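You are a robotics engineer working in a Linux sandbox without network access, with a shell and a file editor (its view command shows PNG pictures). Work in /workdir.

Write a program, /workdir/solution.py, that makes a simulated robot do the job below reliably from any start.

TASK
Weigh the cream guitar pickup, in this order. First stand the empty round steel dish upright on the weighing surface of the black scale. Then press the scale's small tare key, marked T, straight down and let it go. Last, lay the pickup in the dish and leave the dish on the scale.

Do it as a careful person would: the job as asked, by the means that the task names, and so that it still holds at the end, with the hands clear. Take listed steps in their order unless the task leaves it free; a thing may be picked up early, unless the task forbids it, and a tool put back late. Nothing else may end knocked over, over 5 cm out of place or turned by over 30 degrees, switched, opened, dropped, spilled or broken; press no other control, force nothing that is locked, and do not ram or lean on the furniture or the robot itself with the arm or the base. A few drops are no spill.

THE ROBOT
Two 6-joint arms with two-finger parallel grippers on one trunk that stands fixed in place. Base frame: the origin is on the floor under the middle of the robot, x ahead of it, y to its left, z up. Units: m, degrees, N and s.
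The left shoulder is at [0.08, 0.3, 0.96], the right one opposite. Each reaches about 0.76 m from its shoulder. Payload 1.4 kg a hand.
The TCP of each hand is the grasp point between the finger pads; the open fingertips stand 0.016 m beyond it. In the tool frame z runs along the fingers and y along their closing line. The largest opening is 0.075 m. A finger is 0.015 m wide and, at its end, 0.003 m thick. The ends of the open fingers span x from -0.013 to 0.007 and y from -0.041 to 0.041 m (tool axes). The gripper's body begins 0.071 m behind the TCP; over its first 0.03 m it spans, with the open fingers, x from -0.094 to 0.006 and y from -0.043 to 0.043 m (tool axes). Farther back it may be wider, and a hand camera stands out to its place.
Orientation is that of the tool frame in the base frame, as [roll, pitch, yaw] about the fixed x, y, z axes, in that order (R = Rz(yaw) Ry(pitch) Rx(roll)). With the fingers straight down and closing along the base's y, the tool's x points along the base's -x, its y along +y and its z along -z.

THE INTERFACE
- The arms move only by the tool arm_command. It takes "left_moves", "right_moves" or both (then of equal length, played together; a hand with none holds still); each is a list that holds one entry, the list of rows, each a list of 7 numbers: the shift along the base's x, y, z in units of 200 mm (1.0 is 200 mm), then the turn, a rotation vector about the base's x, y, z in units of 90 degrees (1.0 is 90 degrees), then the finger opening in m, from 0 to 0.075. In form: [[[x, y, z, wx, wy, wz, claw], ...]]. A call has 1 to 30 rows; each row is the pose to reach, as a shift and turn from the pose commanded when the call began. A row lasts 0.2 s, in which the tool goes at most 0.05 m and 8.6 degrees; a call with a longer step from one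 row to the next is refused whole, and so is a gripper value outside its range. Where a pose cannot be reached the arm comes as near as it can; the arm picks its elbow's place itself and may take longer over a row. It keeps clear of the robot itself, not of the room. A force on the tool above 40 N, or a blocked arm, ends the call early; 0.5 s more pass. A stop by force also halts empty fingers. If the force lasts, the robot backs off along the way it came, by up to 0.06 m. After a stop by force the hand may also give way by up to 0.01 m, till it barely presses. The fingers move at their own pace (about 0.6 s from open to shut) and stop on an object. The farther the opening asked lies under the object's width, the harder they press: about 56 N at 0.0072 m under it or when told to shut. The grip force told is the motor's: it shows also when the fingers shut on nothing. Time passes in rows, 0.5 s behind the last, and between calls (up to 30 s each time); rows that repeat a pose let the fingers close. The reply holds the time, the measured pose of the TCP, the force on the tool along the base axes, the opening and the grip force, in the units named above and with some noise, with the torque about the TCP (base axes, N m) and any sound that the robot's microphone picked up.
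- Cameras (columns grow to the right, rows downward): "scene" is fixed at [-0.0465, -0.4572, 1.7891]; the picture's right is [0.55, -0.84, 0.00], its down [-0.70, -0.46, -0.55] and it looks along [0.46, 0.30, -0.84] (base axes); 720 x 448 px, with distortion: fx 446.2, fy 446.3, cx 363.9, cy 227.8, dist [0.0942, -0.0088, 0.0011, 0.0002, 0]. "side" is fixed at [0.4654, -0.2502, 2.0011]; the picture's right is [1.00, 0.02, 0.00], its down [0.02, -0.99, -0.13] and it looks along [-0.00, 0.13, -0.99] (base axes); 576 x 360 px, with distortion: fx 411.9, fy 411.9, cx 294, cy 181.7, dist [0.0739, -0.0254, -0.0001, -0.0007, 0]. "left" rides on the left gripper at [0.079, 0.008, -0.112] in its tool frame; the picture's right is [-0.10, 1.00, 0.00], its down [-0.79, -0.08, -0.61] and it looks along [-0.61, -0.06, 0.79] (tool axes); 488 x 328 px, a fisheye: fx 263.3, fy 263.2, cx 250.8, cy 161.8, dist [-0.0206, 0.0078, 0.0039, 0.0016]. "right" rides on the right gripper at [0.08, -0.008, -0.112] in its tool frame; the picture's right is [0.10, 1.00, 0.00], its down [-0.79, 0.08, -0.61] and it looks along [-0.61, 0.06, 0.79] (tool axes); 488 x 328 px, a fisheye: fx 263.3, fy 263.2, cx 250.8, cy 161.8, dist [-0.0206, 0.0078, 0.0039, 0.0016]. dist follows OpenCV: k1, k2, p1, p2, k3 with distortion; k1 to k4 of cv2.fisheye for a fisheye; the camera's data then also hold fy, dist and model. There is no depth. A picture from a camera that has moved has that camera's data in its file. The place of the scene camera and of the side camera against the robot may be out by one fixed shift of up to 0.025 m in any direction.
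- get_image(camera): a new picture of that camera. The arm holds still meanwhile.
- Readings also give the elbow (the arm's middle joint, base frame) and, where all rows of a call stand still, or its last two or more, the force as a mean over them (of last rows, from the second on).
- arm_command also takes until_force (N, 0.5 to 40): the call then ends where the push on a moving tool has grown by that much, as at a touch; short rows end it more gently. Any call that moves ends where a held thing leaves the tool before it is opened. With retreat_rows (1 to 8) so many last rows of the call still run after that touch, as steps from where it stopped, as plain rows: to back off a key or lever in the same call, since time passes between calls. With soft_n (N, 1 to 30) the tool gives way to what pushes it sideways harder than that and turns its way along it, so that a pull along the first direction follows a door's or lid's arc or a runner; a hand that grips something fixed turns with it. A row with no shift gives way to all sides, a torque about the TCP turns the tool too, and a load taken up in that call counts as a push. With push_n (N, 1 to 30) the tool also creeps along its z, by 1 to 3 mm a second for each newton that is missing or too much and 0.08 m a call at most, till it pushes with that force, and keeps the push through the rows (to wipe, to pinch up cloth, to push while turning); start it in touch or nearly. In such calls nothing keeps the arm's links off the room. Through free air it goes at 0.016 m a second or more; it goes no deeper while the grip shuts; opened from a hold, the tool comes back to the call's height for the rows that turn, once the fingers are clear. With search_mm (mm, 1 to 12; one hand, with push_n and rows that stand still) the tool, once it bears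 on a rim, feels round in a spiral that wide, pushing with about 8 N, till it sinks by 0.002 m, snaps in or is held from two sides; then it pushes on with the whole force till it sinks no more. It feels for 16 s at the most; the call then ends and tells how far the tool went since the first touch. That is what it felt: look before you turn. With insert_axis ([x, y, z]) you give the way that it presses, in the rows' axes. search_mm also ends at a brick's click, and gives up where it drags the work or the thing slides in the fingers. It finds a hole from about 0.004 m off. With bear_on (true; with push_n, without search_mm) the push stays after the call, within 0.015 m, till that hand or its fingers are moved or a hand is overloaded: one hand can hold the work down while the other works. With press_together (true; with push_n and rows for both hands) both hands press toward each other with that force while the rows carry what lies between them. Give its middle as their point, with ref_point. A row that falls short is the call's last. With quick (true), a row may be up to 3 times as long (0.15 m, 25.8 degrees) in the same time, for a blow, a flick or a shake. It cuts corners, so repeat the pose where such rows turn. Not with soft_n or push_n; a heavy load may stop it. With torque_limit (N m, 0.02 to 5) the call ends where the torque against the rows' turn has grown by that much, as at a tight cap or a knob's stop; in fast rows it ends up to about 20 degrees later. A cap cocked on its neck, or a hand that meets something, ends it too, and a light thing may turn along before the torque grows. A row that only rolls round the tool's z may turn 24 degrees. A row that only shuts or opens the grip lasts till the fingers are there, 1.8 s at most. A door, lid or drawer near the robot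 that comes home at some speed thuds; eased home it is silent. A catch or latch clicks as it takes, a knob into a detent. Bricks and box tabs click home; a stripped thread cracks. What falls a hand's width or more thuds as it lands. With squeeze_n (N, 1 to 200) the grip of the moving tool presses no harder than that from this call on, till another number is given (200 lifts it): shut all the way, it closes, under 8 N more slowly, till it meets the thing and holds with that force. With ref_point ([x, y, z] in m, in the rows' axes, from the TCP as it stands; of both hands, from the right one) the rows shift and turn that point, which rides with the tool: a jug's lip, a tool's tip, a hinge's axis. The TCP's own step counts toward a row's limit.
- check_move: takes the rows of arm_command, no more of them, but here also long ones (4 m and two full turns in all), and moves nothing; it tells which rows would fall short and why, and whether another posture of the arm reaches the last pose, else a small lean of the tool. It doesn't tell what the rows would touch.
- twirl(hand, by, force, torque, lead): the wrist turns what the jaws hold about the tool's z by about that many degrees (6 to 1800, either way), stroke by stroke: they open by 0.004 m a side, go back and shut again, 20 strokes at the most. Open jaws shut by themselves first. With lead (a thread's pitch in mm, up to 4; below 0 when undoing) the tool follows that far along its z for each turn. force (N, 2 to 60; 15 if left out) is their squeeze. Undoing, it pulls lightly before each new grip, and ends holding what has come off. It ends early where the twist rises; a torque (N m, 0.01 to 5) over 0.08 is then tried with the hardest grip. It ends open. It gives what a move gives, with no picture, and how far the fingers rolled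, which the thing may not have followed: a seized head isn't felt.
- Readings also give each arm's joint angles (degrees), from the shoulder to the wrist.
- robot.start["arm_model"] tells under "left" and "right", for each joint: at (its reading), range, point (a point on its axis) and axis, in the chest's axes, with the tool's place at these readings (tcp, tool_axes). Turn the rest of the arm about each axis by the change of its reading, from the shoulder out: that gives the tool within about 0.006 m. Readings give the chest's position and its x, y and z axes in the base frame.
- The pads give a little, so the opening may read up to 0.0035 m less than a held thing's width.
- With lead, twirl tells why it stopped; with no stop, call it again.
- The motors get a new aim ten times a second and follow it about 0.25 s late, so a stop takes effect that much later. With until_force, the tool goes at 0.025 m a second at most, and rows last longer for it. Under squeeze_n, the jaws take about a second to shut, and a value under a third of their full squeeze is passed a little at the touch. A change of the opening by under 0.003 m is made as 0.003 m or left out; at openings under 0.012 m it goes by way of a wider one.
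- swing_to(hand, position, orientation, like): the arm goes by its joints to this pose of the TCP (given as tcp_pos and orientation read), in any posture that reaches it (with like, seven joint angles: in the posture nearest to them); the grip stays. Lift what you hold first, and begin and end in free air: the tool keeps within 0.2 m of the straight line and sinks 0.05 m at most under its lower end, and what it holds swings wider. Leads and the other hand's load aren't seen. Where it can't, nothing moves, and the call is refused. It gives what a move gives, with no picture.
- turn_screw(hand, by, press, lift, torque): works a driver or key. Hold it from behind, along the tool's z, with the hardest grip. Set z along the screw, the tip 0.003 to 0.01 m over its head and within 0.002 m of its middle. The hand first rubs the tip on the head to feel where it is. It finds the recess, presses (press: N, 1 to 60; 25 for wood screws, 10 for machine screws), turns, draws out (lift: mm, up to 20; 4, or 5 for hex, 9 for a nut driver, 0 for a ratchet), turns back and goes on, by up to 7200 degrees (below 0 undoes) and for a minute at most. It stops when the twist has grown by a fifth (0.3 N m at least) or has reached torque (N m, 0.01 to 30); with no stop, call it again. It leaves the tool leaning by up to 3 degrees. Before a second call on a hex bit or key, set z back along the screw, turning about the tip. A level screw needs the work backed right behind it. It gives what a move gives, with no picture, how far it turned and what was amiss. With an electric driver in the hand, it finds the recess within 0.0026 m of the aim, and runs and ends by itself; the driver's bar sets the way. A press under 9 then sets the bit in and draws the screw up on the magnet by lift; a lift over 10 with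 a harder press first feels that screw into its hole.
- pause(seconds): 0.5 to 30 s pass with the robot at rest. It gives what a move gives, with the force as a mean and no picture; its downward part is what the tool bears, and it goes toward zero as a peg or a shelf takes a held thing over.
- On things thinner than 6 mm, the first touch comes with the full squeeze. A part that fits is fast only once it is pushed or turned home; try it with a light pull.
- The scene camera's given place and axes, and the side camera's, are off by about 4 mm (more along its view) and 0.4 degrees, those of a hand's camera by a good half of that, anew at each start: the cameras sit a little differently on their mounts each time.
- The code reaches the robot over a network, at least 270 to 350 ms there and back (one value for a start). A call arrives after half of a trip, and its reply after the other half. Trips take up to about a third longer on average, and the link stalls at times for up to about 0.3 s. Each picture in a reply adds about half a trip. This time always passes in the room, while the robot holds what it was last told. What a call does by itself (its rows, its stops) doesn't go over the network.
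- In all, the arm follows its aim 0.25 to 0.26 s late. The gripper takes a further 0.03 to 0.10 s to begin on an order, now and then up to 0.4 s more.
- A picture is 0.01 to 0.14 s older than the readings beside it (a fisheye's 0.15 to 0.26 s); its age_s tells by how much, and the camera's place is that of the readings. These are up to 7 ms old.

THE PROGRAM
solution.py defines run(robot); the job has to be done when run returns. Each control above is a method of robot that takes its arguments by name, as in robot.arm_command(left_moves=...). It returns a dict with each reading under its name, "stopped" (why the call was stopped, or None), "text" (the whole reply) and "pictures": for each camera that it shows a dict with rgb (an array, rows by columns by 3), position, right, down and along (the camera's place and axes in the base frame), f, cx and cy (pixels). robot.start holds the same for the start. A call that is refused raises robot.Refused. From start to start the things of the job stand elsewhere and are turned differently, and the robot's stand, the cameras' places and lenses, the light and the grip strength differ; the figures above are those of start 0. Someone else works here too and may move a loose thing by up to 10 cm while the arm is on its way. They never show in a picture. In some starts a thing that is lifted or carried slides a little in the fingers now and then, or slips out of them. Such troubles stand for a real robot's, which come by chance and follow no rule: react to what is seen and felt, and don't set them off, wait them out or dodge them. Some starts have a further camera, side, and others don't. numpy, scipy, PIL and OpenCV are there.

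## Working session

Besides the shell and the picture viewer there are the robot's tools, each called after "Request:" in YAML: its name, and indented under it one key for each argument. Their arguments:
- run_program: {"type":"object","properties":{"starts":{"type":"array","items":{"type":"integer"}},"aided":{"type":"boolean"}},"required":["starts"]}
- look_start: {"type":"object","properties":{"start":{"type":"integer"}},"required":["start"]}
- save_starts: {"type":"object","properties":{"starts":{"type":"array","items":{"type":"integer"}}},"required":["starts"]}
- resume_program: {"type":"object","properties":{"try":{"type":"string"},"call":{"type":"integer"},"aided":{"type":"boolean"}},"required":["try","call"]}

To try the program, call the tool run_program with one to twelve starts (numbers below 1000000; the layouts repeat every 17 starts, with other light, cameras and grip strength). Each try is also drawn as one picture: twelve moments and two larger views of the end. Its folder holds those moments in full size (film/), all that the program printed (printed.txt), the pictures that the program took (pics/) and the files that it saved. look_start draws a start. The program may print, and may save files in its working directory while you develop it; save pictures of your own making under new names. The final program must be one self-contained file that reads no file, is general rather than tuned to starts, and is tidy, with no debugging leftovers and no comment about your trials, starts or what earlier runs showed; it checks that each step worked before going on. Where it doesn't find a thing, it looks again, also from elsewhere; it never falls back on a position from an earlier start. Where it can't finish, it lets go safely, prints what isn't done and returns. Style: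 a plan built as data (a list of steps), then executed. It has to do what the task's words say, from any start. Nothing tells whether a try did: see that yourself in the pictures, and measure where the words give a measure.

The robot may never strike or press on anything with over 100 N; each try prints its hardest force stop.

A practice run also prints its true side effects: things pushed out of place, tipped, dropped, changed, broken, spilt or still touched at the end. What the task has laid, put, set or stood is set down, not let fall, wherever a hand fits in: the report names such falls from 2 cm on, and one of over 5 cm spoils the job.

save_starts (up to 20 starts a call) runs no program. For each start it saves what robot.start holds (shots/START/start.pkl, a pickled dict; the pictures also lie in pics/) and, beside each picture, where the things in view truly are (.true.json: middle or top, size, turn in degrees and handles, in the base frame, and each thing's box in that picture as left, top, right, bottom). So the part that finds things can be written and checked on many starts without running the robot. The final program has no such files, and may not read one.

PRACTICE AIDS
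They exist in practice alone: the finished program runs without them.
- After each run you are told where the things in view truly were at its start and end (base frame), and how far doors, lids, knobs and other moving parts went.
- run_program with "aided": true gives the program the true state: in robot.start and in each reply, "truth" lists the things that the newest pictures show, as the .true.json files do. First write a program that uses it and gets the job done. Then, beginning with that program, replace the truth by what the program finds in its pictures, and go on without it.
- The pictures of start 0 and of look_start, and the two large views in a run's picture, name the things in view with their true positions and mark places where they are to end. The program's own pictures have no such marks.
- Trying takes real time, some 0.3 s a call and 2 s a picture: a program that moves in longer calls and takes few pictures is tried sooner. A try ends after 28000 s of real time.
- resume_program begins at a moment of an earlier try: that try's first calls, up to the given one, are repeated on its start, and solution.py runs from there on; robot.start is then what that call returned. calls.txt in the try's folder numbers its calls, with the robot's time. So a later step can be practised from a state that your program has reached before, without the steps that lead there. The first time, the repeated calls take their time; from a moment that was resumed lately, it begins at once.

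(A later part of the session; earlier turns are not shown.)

Request:
run_program:
  starts: [4000,4001,4002,4003,4004,4005,4006,4007,4008]
  aided: false

```text
start 4000: the program ran to its end; ended at 216 s after 86 calls; force stops 0; side effects: none; picture: runs/037_start4000/film.png
truly, at the start (base frame, m): steel parts dish middle [0.557, -0.399, 0.921], turned 123.0 degrees; bench scale pan top [0.608, 0.012, 0.918], turned -90.0 degrees; bench scale tare button middle [0.504, -0.043, 0.919], slid to -0.0 (shut 0.0, open 0.002); cream humbucker pickup middle [0.625, -0.155, 0.909], turned 149.0 degrees; parts dish top [0.557, -0.399, 0.914], turned 123.0 degrees; bench scale middle [0.59, 0.012, 0.909], turned -90.0 degrees
truly, at the end (base frame, m): steel parts dish middle [0.608, 0.015, 0.939], turned -172.0 degrees; bench scale pan top [0.608, 0.012, 0.918], turned -90.0 degrees; bench scale tare button middle [0.504, -0.043, 0.919], slid to -0.0 (shut 0.0, open 0.002); cream humbucker pickup middle [0.614, 0.018, 0.941], turned -151.0 degrees; parts dish top [0.608, 0.015, 0.932], turned -172.0 degrees; bench scale middle [0.59, 0.012, 0.909], turned -90.0 degrees; amber control knob middle [0.795, -0.362, 0.993], turned -180.0 degrees; potentiometer middle [0.794, -0.362, 1.073], turned 180.0 degrees; potentiometer middle [0.794, -0.265, 1.073], turned 180.0 degrees; neck screw middle [0.778, -0.268, 0.915], turned -171.0 degrees; third second parts cabinet drawer middle [0.813, -0.361, 1.002], slid to 0.0 (shut 0.0, open 0.125); second second parts cabinet drawer middle [0.813, -0.361, 1.075], slid to 0.0 (shut 0.0, open 0.125); third left parts cabinet drawer middle [0.813, -0.264, 1.002], slid to 0.0 (shut 0.0, open 0.125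); bottom second parts cabinet drawer middle [0.813, -0.361, 0.929], slid to 0.0 (shut 0.0, open 0.125); second left parts cabinet drawer middle [0.813, -0.264, 1.075], slid to 0.0 (shut 0.0, open 0.125); third third parts cabinet drawer middle [0.813, -0.458, 1.002], slid to 0.0 (shut 0.0, open 0.125)
truly, parts that move: bench scale tare button slides from 0 (shut) to 2 (open) mm: -0 at the start, -0 to 2 on the way, -0 at the end; third second parts cabinet drawer slides from 0 (shut) to 125 (open) mm: 0 at the start, 0 to 0 on the way, 0 at the end; second second parts cabinet drawer slides from 0 (shut) to 125 (open) mm: 0 at the start, 0 to 0 on the way, 0 at the end; third left parts cabinet drawer slides from 0 (shut) to 125 (open) mm: 0 at the start, 0 to 0 on the way, 0 at the end; second left parts cabinet drawer slides from 0 (shut) to 125 (open) mm: 0 at the start, 0 to 0 on the way, 0 at the end; bottom left parts cabinet drawer slides from 0 (shut) to 125 (open) mm: 0 at the start, 0 to 0 on the way, 0 at the end; top left parts cabinet drawer slides from 0 (shut) to 125 (open) mm: 0 at the start, 0 to 0 on the way, 0 at the end; bottom second parts cabinet drawer slides from 0 (shut) to 125 (open) mm: 0 at the start, 0 to 0 on the way, 0 at the end
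Done: the pickup lies in the dish on the tared scale.

start 4001: the program ran to its end; ended at 231 s after 95 calls; force stops 0; side effects: none; picture: runs/037_start4001/film.png
truly, at the start (base frame, m): steel parts dish middle [0.628, -0.339, 0.921], turned -91.0 degrees; bench scale pan top [0.608, 0.014, 0.918], turned -90.0 degrees; bench scale tare button middle [0.504, -0.041, 0.919], slid to -0.0 (shut 0.0, open 0.002); cream humbucker pickup middle [0.692, -0.163, 0.909], turned -100.0 degrees; parts dish top [0.628, -0.339, 0.914], turned -91.0 degrees; bench scale middle [0.59, 0.014, 0.909], turned -90.0 degrees; black control knob middle [0.794, -0.265, 0.993], turned -180.0 degrees; amber control knob middle [0.795, -0.362, 0.993], turned -180.0 degrees; bottom left parts cabinet drawer middle [0.813, -0.264, 0.929], slid to 0.0 (shut 0.0, open 0.125); bottom second parts cabinet drawer middle [0.813, -0.361, 0.929], slid to 0.0 (shut 0.0, open 0.125); third left parts cabinet drawer middle [0.813, -0.264, 1.002], slid to 0.0 (shut 0.0, open 0.125); third second parts cabinet drawer middle [0.813, -0.361, 1.002], slid to 0.0 (shut 0.0, open 0.125); right cupboard door middle [0.457, -0.425, 0.47], turned to 0.0 degrees (shut 0.0, open 105.0); potentiometer middle [0.794, -0.265, 1.073], turned 180.0 degrees; potentiometer middle [0.794, -0.362, 1.073], turned 180.0 degrees; tremolo spring middle [0.8, -0.482, 0.916], turned -171.0 degrees
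truly, at the end (base frame, m): steel parts dish middle [0.605, 0.015, 0.939], turned -44.0 degrees; bench scale pan top [0.608, 0.014, 0.918], turned -90.0 degrees; bench scale tare button middle [0.504, -0.041, 0.919], slid to -0.0 (shut 0.0, open 0.002); cream humbucker pickup middle [0.603, 0.012, 0.941], turned -61.0 degrees; parts dish top [0.605, 0.015, 0.932], turned -44.0 degrees; bench scale middle [0.59, 0.014, 0.909], turned -90.0 degrees; potentiometer middle [0.794, -0.362, 1.073], turned 180.0 degrees; amber control knob middle [0.795, -0.362, 0.993], turned -180.0 degrees; potentiometer middle [0.794, -0.265, 1.073], turned 180.0 degrees; black control knob middle [0.794, -0.265, 0.993], turned -180.0 degrees; third second parts cabinet drawer middle [0.813, -0.361, 1.002], slid to 0.0 (shut 0.0, open 0.125); second second parts cabinet drawer middle [0.813, -0.361, 1.075], slid to 0.0 (shut 0.0, open 0.125); third left parts cabinet drawer middle [0.813, -0.264, 1.002], slid to 0.0 (shut 0.0, open 0.125); bottom second parts cabinet drawer middle [0.813, -0.361, 0.929], slid to 0.0 (shut 0.0, open 0.125); second left parts cabinet drawer middle [0.813, -0.264, 1.075], slid to 0.0 (shut 0.0, open 0.125); third third parts cabinet drawer middle [0.813, -0.458, 1.002], slid to 0.0 (shut 0.0, open 0.125)
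truly, parts that move: bench scale tare button slides from 0 (shut) to 2 (open) mm: -0 at the start, -0 to 2 on the way, -0 at the end; bottom left parts cabinet drawer slides from 0 (shut) to 125 (open) mm: 0 at the start, 0 to 0 on the way, 0 at the end; bottom second parts cabinet drawer slides from 0 (shut) to 125 (open) mm: 0 at the start, 0 to 0 on the way, 0 at the end; third left parts cabinet drawer slides from 0 (shut) to 125 (open) mm: 0 at the start, 0 to 0 on the way, 0 at the end; third second parts cabinet drawer slides from 0 (shut) to 125 (open) mm: 0 at the start, 0 to 0 on the way, 0 at the end; right cupboard door turns from 0 (shut) to 105 (open) degrees: 0 at the start, 0 to 0 on the way, 0 at the end; second left parts cabinet drawer slides from 0 (shut) to 125 (open) mm: 0 at the start, 0 to 0 on the way, 0 at the end; second second parts cabinet drawer slides from 0 (shut) to 125 (open) mm: 0 at the start, 0 to 0 on the way, 0 at the end
Done: the pickup lies in the dish on the tared scale.

start 4002: the program ran to its end; ended at 196 s after 77 calls; force stops 0; side effects: none; picture: runs/037_start4002/film.png
truly, at the start (base frame, m): steel parts dish middle [0.524, -0.393, 0.921], turned -161.0 degrees; bench scale pan top [0.608, -0.061, 0.918], turned -90.0 degrees; bench scale tare button middle [0.504, -0.116, 0.919], slid to -0.0 (shut 0.0, open 0.002); cream humbucker pickup middle [0.571, -0.197, 0.909], turned -154.0 degrees; parts dish top [0.524, -0.393, 0.914], turned -161.0 degrees; bench scale middle [0.59, -0.061, 0.909], turned -90.0 degrees
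truly, at the end (base frame, m): steel parts dish middle [0.606, -0.059, 0.939], turned -115.0 degrees; bench scale pan top [0.608, -0.061, 0.918], turned -90.0 degrees; bench scale tare button middle [0.504, -0.116, 0.919], slid to -0.0 (shut 0.0, open 0.002); cream humbucker pickup middle [0.608, -0.061, 0.941], turned -156.0 degrees; parts dish top [0.606, -0.059, 0.932], turned -115.0 degrees; bench scale middle [0.59, -0.061, 0.909], turned -90.0 degrees; amber control knob middle [0.795, -0.362, 0.993], turned -180.0 degrees; potentiometer middle [0.794, -0.362, 1.073], turned 180.0 degrees; potentiometer middle [0.794, -0.265, 1.073], turned 180.0 degrees; third second parts cabinet drawer middle [0.813, -0.361, 1.002], slid to 0.0 (shut 0.0, open 0.125); second second parts cabinet drawer middle [0.813, -0.361, 1.075], slid to 0.0 (shut 0.0, open 0.125); third left parts cabinet drawer middle [0.813, -0.264, 1.002], slid to 0.0 (shut 0.0, open 0.125); bottom second parts cabinet drawer middle [0.813, -0.361, 0.929], slid to 0.0 (shut 0.0, open 0.125); second left parts cabinet drawer middle [0.813, -0.264, 1.075], slid to 0.0 (shut 0.0, open 0.125); third third parts cabinet drawer middle [0.813, -0.458, 1.002], slid to 0.0 (shut 0.0, open 0.125); second third parts cabinet drawer middle [0.813, -0.458, 1.075], slid to 0.0 (shut 0.0, open 0.125)
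truly, parts that move: bench scale tare button slides from 0 (shut) to 2 (open) mm: -0 at the start, -0 to 2 on the way, -0 at the end; third second parts cabinet drawer slides from 0 (shut) to 125 (open) mm: 0 at the start, 0 to 0 on the way, 0 at the end; second second parts cabinet drawer slides from 0 (shut) to 125 (open) mm: 0 at the start, 0 to 0 on the way, 0 at the end; third left parts cabinet drawer slides from 0 (shut) to 125 (open) mm: 0 at the start, 0 to 0 on the way, 0 at the end; second left parts cabinet drawer slides from 0 (shut) to 125 (open) mm: 0 at the start, 0 to 0 on the way, 0 at the end; bottom second parts cabinet drawer slides from 0 (shut) to 125 (open) mm: 0 at the start, 0 to 0 on the way, 0 at the end; third third parts cabinet drawer slides from 0 (shut) to 125 (open) mm: 0 at the start, 0 to 0 on the way, 0 at the end; bottom left parts cabinet drawer slides from 0 (shut) to 125 (open) mm: 0 at the start, 0 to 0 on the way, 0 at the end
Done: the pickup lies in the dish on the tared scale.

start 4003: the program ran to its end; ended at 204 s after 81 calls; force stops 0; side effects: none; picture: runs/037_start4003/film.png
truly, at the start (base frame, m): steel parts dish middle [0.654, -0.394, 0.921], turned -20.0 degrees; bench scale pan top [0.603, -0.07, 0.918], turned -90.0 degrees; bench scale tare button middle [0.499, -0.125, 0.919], slid to -0.0 (shut 0.0, open 0.002); cream humbucker pickup middle [0.64, -0.206, 0.909], turned -145.0 degrees; parts dish top [0.654, -0.394, 0.914], turned -20.0 degrees; bench scale middle [0.585, -0.07, 0.909], turned -90.0 degrees
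truly, at the end (base frame, m): steel parts dish middle [0.6, -0.07, 0.939], turned 6.0 degrees; bench scale pan top [0.603, -0.07, 0.918], turned -90.0 degrees; bench scale tare button middle [0.499, -0.125, 0.919], slid to -0.0 (shut 0.0, open 0.002); cream humbucker pickup middle [0.6, -0.073, 0.941], turned -157.0 degrees; parts dish top [0.6, -0.07, 0.932], turned 6.0 degrees; bench scale middle [0.585, -0.07, 0.909], turned -90.0 degrees; black control knob middle [0.844, -0.315, 0.993], turned -180.0 degrees
truly, parts that move: bench scale tare button slides from 0 (shut) to 2 (open) mm: -0 at the start, -0 to 2 on the way, -0 at the end; third left parts cabinet drawer slides from 0 (shut) to 125 (open) mm: 0 at the start, 0 to 0 on the way, 0 at the end; bottom left parts cabinet drawer slides from 0 (shut) to 125 (open) mm: 0 at the start, 0 to 0 on the way, 0 at the end; second left parts cabinet drawer slides from 0 (shut) to 125 (open) mm: 0 at the start, 0 to 0 on the way, 0 at the end; top left parts cabinet drawer slides from 0 (shut) to 125 (open) mm: 0 at the start, 0 to 0 on the way, 0 at the end; third second parts cabinet drawer slides from 0 (shut) to 125 (open) mm: 0 at the start, 0 to 0 on the way, 0 at the end; bottom second parts cabinet drawer slides from 0 (shut) to 125 (open) mm: 0 at the start, 0 to 0 on the way, 0 at the end; second second parts cabinet drawer slides from 0 (shut) to 125 (open) mm: 0 at the start, 0 to 0 on the way, 0 at the end
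Done: the pickup lies in the dish on the tared scale.

start 4004: the program ran to its end; ended at 265 s after 103 calls; force stops 0; side effects: none; picture: runs/037_start4004/film.png
truly, at the start (base frame, m): steel parts dish middle [0.523, -0.419, 0.921], turned -44.0 degrees; bench scale pan top [0.608, -0.073, 0.918], turned -90.0 degrees; bench scale tare button middle [0.504, -0.128, 0.919], slid to -0.0 (shut 0.0, open 0.002); cream humbucker pickup middle [0.514, -0.241, 0.909], turned -161.0 degrees; parts dish top [0.523, -0.419, 0.914], turned -44.0 degrees; bench scale middle [0.59, -0.073, 0.909], turned -90.0 degrees
truly, at the end (base frame, m): steel parts dish middle [0.61, -0.071, 0.939], turned 5.0 degrees; bench scale pan top [0.608, -0.073, 0.918], turned -90.0 degrees; bench scale tare button middle [0.504, -0.128, 0.919], slid to -0.0 (shut 0.0, open 0.002); cream humbucker pickup middle [0.611, -0.071, 0.941], turned -157.0 degrees; parts dish top [0.61, -0.071, 0.932], turned 5.0 degrees; bench scale middle [0.59, -0.073, 0.909], turned -90.0 degrees; amber control knob middle [0.795, -0.362, 0.993], turned -180.0 degrees; black control knob middle [0.794, -0.265, 0.993], turned -180.0 degrees; neck screw middle [0.778, -0.268, 0.915], turned -171.0 degrees; third second parts cabinet drawer middle [0.813, -0.361, 1.002], slid to 0.0 (shut 0.0, open 0.125); second second parts cabinet drawer middle [0.813, -0.361, 1.075], slid to 0.0 (shut 0.0, open 0.125); third left parts cabinet drawer middle [0.813, -0.264, 1.002], slid to 0.0 (shut 0.0, open 0.125); second left parts cabinet drawer middle [0.813, -0.264, 1.075], slid to 0.0 (shut 0.0, open 0.125); bottom second parts cabinet drawer middle [0.813, -0.361, 0.929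], slid to 0.0 (shut 0.0, open 0.125); third third parts cabinet drawer middle [0.813, -0.458, 1.002], slid to 0.0 (shut 0.0, open 0.125); second third parts cabinet drawer middle [0.813, -0.458, 1.075], slid to 0.0 (shut 0.0, open 0.125)
truly, parts that move: bench scale tare button slides from 0 (shut) to 2 (open) mm: -0 at the start, -0 to 2 on the way, -0 at the end; third second parts cabinet drawer slides from 0 (shut) to 125 (open) mm: 0 at the start, 0 to 0 on the way, 0 at the end; second second parts cabinet drawer slides from 0 (shut) to 125 (open) mm: 0 at the start, 0 to 0 on the way, 0 at the end; third left parts cabinet drawer slides from 0 (shut) to 125 (open) mm: 0 at the start, 0 to 0 on the way, 0 at the end; second left parts cabinet drawer slides from 0 (shut) to 125 (open) mm: 0 at the start, 0 to 0 on the way, 0 at the end; bottom second parts cabinet drawer slides from 0 (shut) to 125 (open) mm: 0 at the start, 0 to 0 on the way, 0 at the end; bottom left parts cabinet drawer slides from 0 (shut) to 125 (open) mm: 0 at the start, 0 to 0 on the way, 0 at the end; top left parts cabinet drawer slides from 0 (shut) to 125 (open) mm: 0 at the start, 0 to 0 on the way, 0 at the end
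Trying to lay the pickup in the dish: the move ended early: stopped in row 7 (right hand): the held thing left the tool; the commanded pose is now the measured one.
Trying to lay the pickup in the dish: the move ended early: stopped in row 4 (right hand): the held thing left the tool; the commanded pose is now the measured one.
Done: the pickup lies in the dish on the tared scale.

start 4005: the program ran to its end; ended at 218 s after 88 calls; force stops 0; side effects: none; picture: runs/037_start4005/film.png
truly, at the start (base frame, m): steel parts dish middle [0.568, -0.487, 0.921], turned 156.0 degrees; bench scale pan top [0.608, -0.116, 0.918], turned -90.0 degrees; bench scale tare button middle [0.504, -0.171, 0.919], slid to -0.0 (shut 0.0, open 0.002); cream humbucker pickup middle [0.535, -0.326, 0.909], turned 26.0 degrees; parts dish top [0.568, -0.487, 0.914], turned 156.0 degrees
truly, at the end (base frame, m): steel parts dish middle [0.605, -0.12, 0.939], turned -171.0 degrees; bench scale pan top [0.608, -0.116, 0.918], turned -90.0 degrees; bench scale tare button middle [0.504, -0.171, 0.919], slid to -0.0 (shut 0.0, open 0.002); cream humbucker pickup middle [0.603, -0.122, 0.941], turned 20.0 degrees; parts dish top [0.605, -0.12, 0.932], turned -171.0 degrees; bench scale middle [0.59, -0.116, 0.909], turned -90.0 degrees; potentiometer middle [0.794, -0.362, 1.073], turned 180.0 degrees; amber control knob middle [0.795, -0.362, 0.993], turned -180.0 degrees; potentiometer middle [0.794, -0.265, 1.073], turned 180.0 degrees; black control knob middle [0.794, -0.265, 0.993], turned -180.0 degrees; third second parts cabinet drawer middle [0.813, -0.361, 1.002], slid to 0.0 (shut 0.0, open 0.125); second second parts cabinet drawer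 middle [0.813, -0.361, 1.075], slid to 0.0 (shut 0.0, open 0.125); third left parts cabinet drawer middle [0.813, -0.264, 1.002], slid to 0.0 (shut 0.0, open 0.125); second left parts cabinet drawer middle [0.813, -0.264, 1.075], slid to 0.0 (shut 0.0, open 0.125); bottom second parts cabinet drawer middle [0.813, -0.361, 0.929], slid to 0.0 (shut 0.0, open 0.125); third third parts cabinet drawer middle [0.813, -0.458, 1.002], slid to 0.0 (shut 0.0, open 0.125)
truly, parts that move: bench scale tare button slides from 0 (shut) to 2 (open) mm: -0 at the start, -0 to 2 on the way, -0 at the end; third second parts cabinet drawer slides from 0 (shut) to 125 (open) mm: 0 at the start, 0 to 0 on the way, 0 at the end; second second parts cabinet drawer slides from 0 (shut) to 125 (open) mm: 0 at the start, 0 to 0 on the way, 0 at the end; third left parts cabinet drawer slides from 0 (shut) to 125 (open) mm: 0 at the start, 0 to 0 on the way, 0 at the end; second left parts cabinet drawer slides from 0 (shut) to 125 (open) mm: 0 at the start, 0 to 0 on the way, 0 at the end; bottom second parts cabinet drawer slides from 0 (shut) to 125 (open) mm: 0 at the start, 0 to 0 on the way, 0 at the end; third third parts cabinet drawer slides from 0 (shut) to 125 (open) mm: 0 at the start, 0 to 0 on the way, 0 at the end; bottom left parts cabinet drawer slides from 0 (shut) to 125 (open) mm: 0 at the start, 0 to 0 on the way, 0 at the end
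Trying to lay the pickup in the dish: the pickup is not where it was.
Done: the pickup lies in the dish on the tared scale.

start 4006: the program ran to its end; ended at 202 s after 82 calls; force stops 0; side effects: none; picture: runs/037_start4006/film.png
truly, at the start (base frame, m): steel parts dish middle [0.553, -0.414, 0.921], turned 30.0 degrees; bench scale pan top [0.608, 0.014, 0.918], turned -90.0 degrees; bench scale tare button middle [0.504, -0.041, 0.919], slid to -0.0 (shut 0.0, open 0.002); cream humbucker pickup middle [0.573, -0.165, 0.909], turned -174.0 degrees; parts dish top [0.553, -0.414, 0.914], turned 30.0 degrees; bench scale middle [0.59, 0.014, 0.909], turned -90.0 degrees
truly, at the end (base frame, m): steel parts dish middle [0.61, 0.017, 0.939], turned 105.0 degrees; bench scale pan top [0.608, 0.014, 0.918], turned -90.0 degrees; bench scale tare button middle [0.504, -0.041, 0.919], slid to -0.0 (shut 0.0, open 0.002); cream humbucker pickup middle [0.615, 0.017, 0.941], turned -150.0 degrees; parts dish top [0.61, 0.017, 0.932], turned 105.0 degrees; bench scale middle [0.59, 0.014, 0.909], turned -90.0 degrees; amber control knob middle [0.795, -0.362, 0.993], turned -180.0 degrees; potentiometer middle [0.794, -0.362, 1.073], turned 180.0 degrees; potentiometer middle [0.794, -0.265, 1.073], turned 180.0 degrees; black control knob middle [0.794, -0.265, 0.993], turned -180.0 degrees; third second parts cabinet drawer middle [0.813, -0.361, 1.002], slid to 0.0 (shut 0.0, open 0.125); second second parts cabinet drawer middle [0.813, -0.361, 1.075], slid to 0.0 (shut 0.0, open 0.125); third left parts cabinet drawer middle [0.813, -0.264, 1.002], slid to 0.0 (shut 0.0, open 0.125); bottom second parts cabinet drawer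 middle [0.813, -0.361, 0.929], slid to 0.0 (shut 0.0, open 0.125); second left parts cabinet drawer middle [0.813, -0.264, 1.075], slid to 0.0 (shut 0.0, open 0.125); third third parts cabinet drawer middle [0.813, -0.458, 1.002], slid to 0.0 (shut 0.0, open 0.125)
truly, parts that move: bench scale tare button slides from 0 (shut) to 2 (open) mm: -0 at the start, -0 to 2 on the way, -0 at the end; third second parts cabinet drawer slides from 0 (shut) to 125 (open) mm: 0 at the start, 0 to 0 on the way, 0 at the end; second second parts cabinet drawer slides from 0 (shut) to 125 (open) mm: 0 at the start, 0 to 0 on the way, 0 at the end; third left parts cabinet drawer slides from 0 (shut) to 125 (open) mm: 0 at the start, 0 to 0 on the way, 0 at the end; second left parts cabinet drawer slides from 0 (shut) to 125 (open) mm: 0 at the start, 0 to 0 on the way, 0 at the end; bottom second parts cabinet drawer slides from 0 (shut) to 125 (open) mm: 0 at the start, 0 to 0 on the way, 0 at the end; third third parts cabinet drawer slides from 0 (shut) to 125 (open) mm: 0 at the start, 0 to 0 on the way, 0 at the end; bottom left parts cabinet drawer slides from 0 (shut) to 125 (open) mm: 0 at the start, 0 to 0 on the way, 0 at the end
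Done: the pickup lies in the dish on the tared scale.

start 4007: the program ran to its end; ended at 207 s after 83 calls; force stops 0; side effects: none; picture: runs/037_start4007/film.png
truly, at the start (base frame, m): steel parts dish middle [0.612, -0.409, 0.921], turned 99.0 degrees; bench scale pan top [0.608, 0.031, 0.918], turned -90.0 degrees; bench scale tare button middle [0.504, -0.024, 0.919], slid to -0.0 (shut 0.0, open 0.002); cream humbucker pickup middle [0.586, -0.236, 0.909], turned -18.0 degrees; parts dish top [0.612, -0.409, 0.914], turned 99.0 degrees; bench scale middle [0.59, 0.031, 0.909], turned -90.0 degrees
truly, at the end (base frame, m): steel parts dish middle [0.609, 0.036, 0.939], turned 159.0 degrees; bench scale pan top [0.608, 0.031, 0.918], turned -90.0 degrees; bench scale tare button middle [0.504, -0.024, 0.919], slid to -0.0 (shut 0.0, open 0.002); cream humbucker pickup middle [0.609, 0.037, 0.941], turned 31.0 degrees; parts dish top [0.609, 0.036, 0.932], turned 159.0 degrees; bench scale middle [0.59, 0.031, 0.909], turned -90.0 degrees; black control knob middle [0.794, -0.265, 0.993], turned -180.0 degrees; third second parts cabinet drawer middle [0.813, -0.361, 1.002], slid to 0.0 (shut 0.0, open 0.125); second second parts cabinet drawer middle [0.813, -0.361, 1.075], slid to 0.0 (shut 0.0, open 0.125); third left parts cabinet drawer middle [0.813, -0.264, 1.002], slid to 0.0 (shut 0.0, open 0.125); second left parts cabinet drawer middle [0.813, -0.264, 1.075], slid to 0.0 (shut 0.0, open 0.125); bottom second parts cabinet drawer middle [0.813, -0.361, 0.929], slid to 0.0 (shut 0.0, open 0.125); third third parts cabinet drawer middle [0.813, -0.458, 1.002], slid to 0.0 (shut 0.0, open 0.125); top second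 parts cabinet drawer middle [0.813, -0.361, 1.148], slid to 0.0 (shut 0.0, open 0.125); second third parts cabinet drawer middle [0.813, -0.458, 1.075], slid to 0.0 (shut 0.0, open 0.125); bottom left parts cabinet drawer middle [0.813, -0.264, 0.929], slid to 0.0 (shut 0.0, open 0.125)
truly, parts that move: bench scale tare button slides from 0 (shut) to 2 (open) mm: -0 at the start, -0 to 2 on the way, -0 at the end; third second parts cabinet drawer slides from 0 (shut) to 125 (open) mm: 0 at the start, 0 to 0 on the way, 0 at the end; second second parts cabinet drawer slides from 0 (shut) to 125 (open) mm: 0 at the start, 0 to 0 on the way, 0 at the end; third left parts cabinet drawer slides from 0 (shut) to 125 (open) mm: 0 at the start, 0 to 0 on the way, 0 at the end; second left parts cabinet drawer slides from 0 (shut) to 125 (open) mm: 0 at the start, 0 to 0 on the way, 0 at the end; bottom second parts cabinet drawer slides from 0 (shut) to 125 (open) mm: 0 at the start, 0 to 0 on the way, 0 at the end; third third parts cabinet drawer slides from 0 (shut) to 125 (open) mm: 0 at the start, 0 to 0 on the way, 0 at the end; bottom left parts cabinet drawer slides from 0 (shut) to 125 (open) mm: 0 at the start, 0 to 0 on the way, 0 at the end
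Done: the pickup lies in the dish on the tared scale.

start 4008: the program ran to its end; ended at 218 s after 89 calls; force stops 0; side effects: none; picture: runs/037_start4008/film.png
truly, at the start (base frame, m): steel parts dish middle [0.632, -0.316, 0.921], turned -16.0 degrees; bench scale pan top [0.608, 0.013, 0.918], turned -90.0 degrees; bench scale tare button middle [0.504, -0.042, 0.919], slid to -0.0 (shut 0.0, open 0.002); cream humbucker pickup middle [0.676, -0.15, 0.909], turned -32.0 degrees; parts dish top [0.632, -0.316, 0.914], turned -16.0 degrees; bench scale middle [0.59, 0.013, 0.909], turned -90.0 degrees; neck screw middle [0.778, -0.268, 0.915], turned -171.0 degrees; bottom left parts cabinet drawer middle [0.813, -0.264, 0.929], slid to 0.0 (shut 0.0, open 0.125); bottom second parts cabinet drawer middle [0.813, -0.361, 0.929], slid to 0.0 (shut 0.0, open 0.125); third left parts cabinet drawer middle [0.813, -0.264, 1.002], slid to 0.0 (shut 0.0, open 0.125); third second parts cabinet drawer middle [0.813, -0.361, 1.002], slid to 0.0 (shut 0.0, open 0.125); right cupboard door middle [0.457, -0.425, 0.47], turned to 0.0 degrees (shut 0.0, open 105.0); potentiometer middle [0.794, -0.362, 1.073], turned 180.0 degrees; tremolo spring middle [0.8, -0.482, 0.916], turned -171.0 degrees; spare bridge post middle [0.8, -0.459, 0.995], turned -171.0 degrees; tremolo spring middle [0.812, -0.458, 0.916], turned -180.0 degrees
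truly, at the end (base frame, m): steel parts dish middle [0.61, 0.017, 0.939], turned 39.0 degrees; bench scale pan top [0.608, 0.013, 0.918], turned -90.0 degrees; bench scale tare button middle [0.504, -0.042, 0.919], slid to -0.0 (shut 0.0, open 0.002); cream humbucker pickup middle [0.613, 0.018, 0.941], turned 31.0 degrees; parts dish top [0.61, 0.017, 0.932], turned 39.0 degrees; bench scale middle [0.59, 0.013, 0.909], turned -90.0 degrees; amber control knob middle [0.795, -0.362, 0.993], turned -180.0 degrees; black control knob middle [0.794, -0.265, 0.993], turned -180.0 degrees; neck screw middle [0.778, -0.268, 0.915], turned -171.0 degrees; third second parts cabinet drawer middle [0.813, -0.361, 1.002], slid to 0.0 (shut 0.0, open 0.125); second second parts cabinet drawer middle [0.813, -0.361, 1.075], slid to 0.0 (shut 0.0, open 0.125); third left parts cabinet drawer middle [0.813, -0.264, 1.002], slid to 0.0 (shut 0.0, open 0.125); second left parts cabinet drawer middle [0.813, -0.264, 1.075], slid to 0.0 (shut 0.0, open 0.125); bottom second parts cabinet drawer middle [0.813, -0.361, 0.929], slid to 0.0 (shut 0.0, open 0.125); top second parts cabinet drawer middle [0.813, -0.361, 1.148], slid to 0.0 (shut 0.0, open 0.125); third third parts cabinet drawer middle [0.813, -0.458, 1.002], slid to 0.0 (shut 0.0, open 0.125)
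truly, parts that move: bench scale tare button slides from 0 (shut) to 2 (open) mm: -0 at the start, -0 to 2 on the way, -0 at the end; bottom left parts cabinet drawer slides from 0 (shut) to 125 (open) mm: 0 at the start, 0 to 0 on the way, 0 at the end; bottom second parts cabinet drawer slides from 0 (shut) to 125 (open) mm: 0 at the start, 0 to 0 on the way, 0 at the end; third left parts cabinet drawer slides from 0 (shut) to 125 (open) mm: 0 at the start, 0 to 0 on the way, 0 at the end; third second parts cabinet drawer slides from 0 (shut) to 125 (open) mm: 0 at the start, 0 to 0 on the way, 0 at the end; right cupboard door turns from 0 (shut) to 105 (open) degrees: 0 at the start, 0 to 0 on the way, 0 at the end; second left parts cabinet drawer slides from 0 (shut) to 125 (open) mm: 0 at the start, 0 to 0 on the way, 0 at the end; second second parts cabinet drawer slides from 0 (shut) to 125 (open) mm: 0 at the start, 0 to 0 on the way, 0 at the end
Done: the pickup lies in the dish on the tared scale.
```

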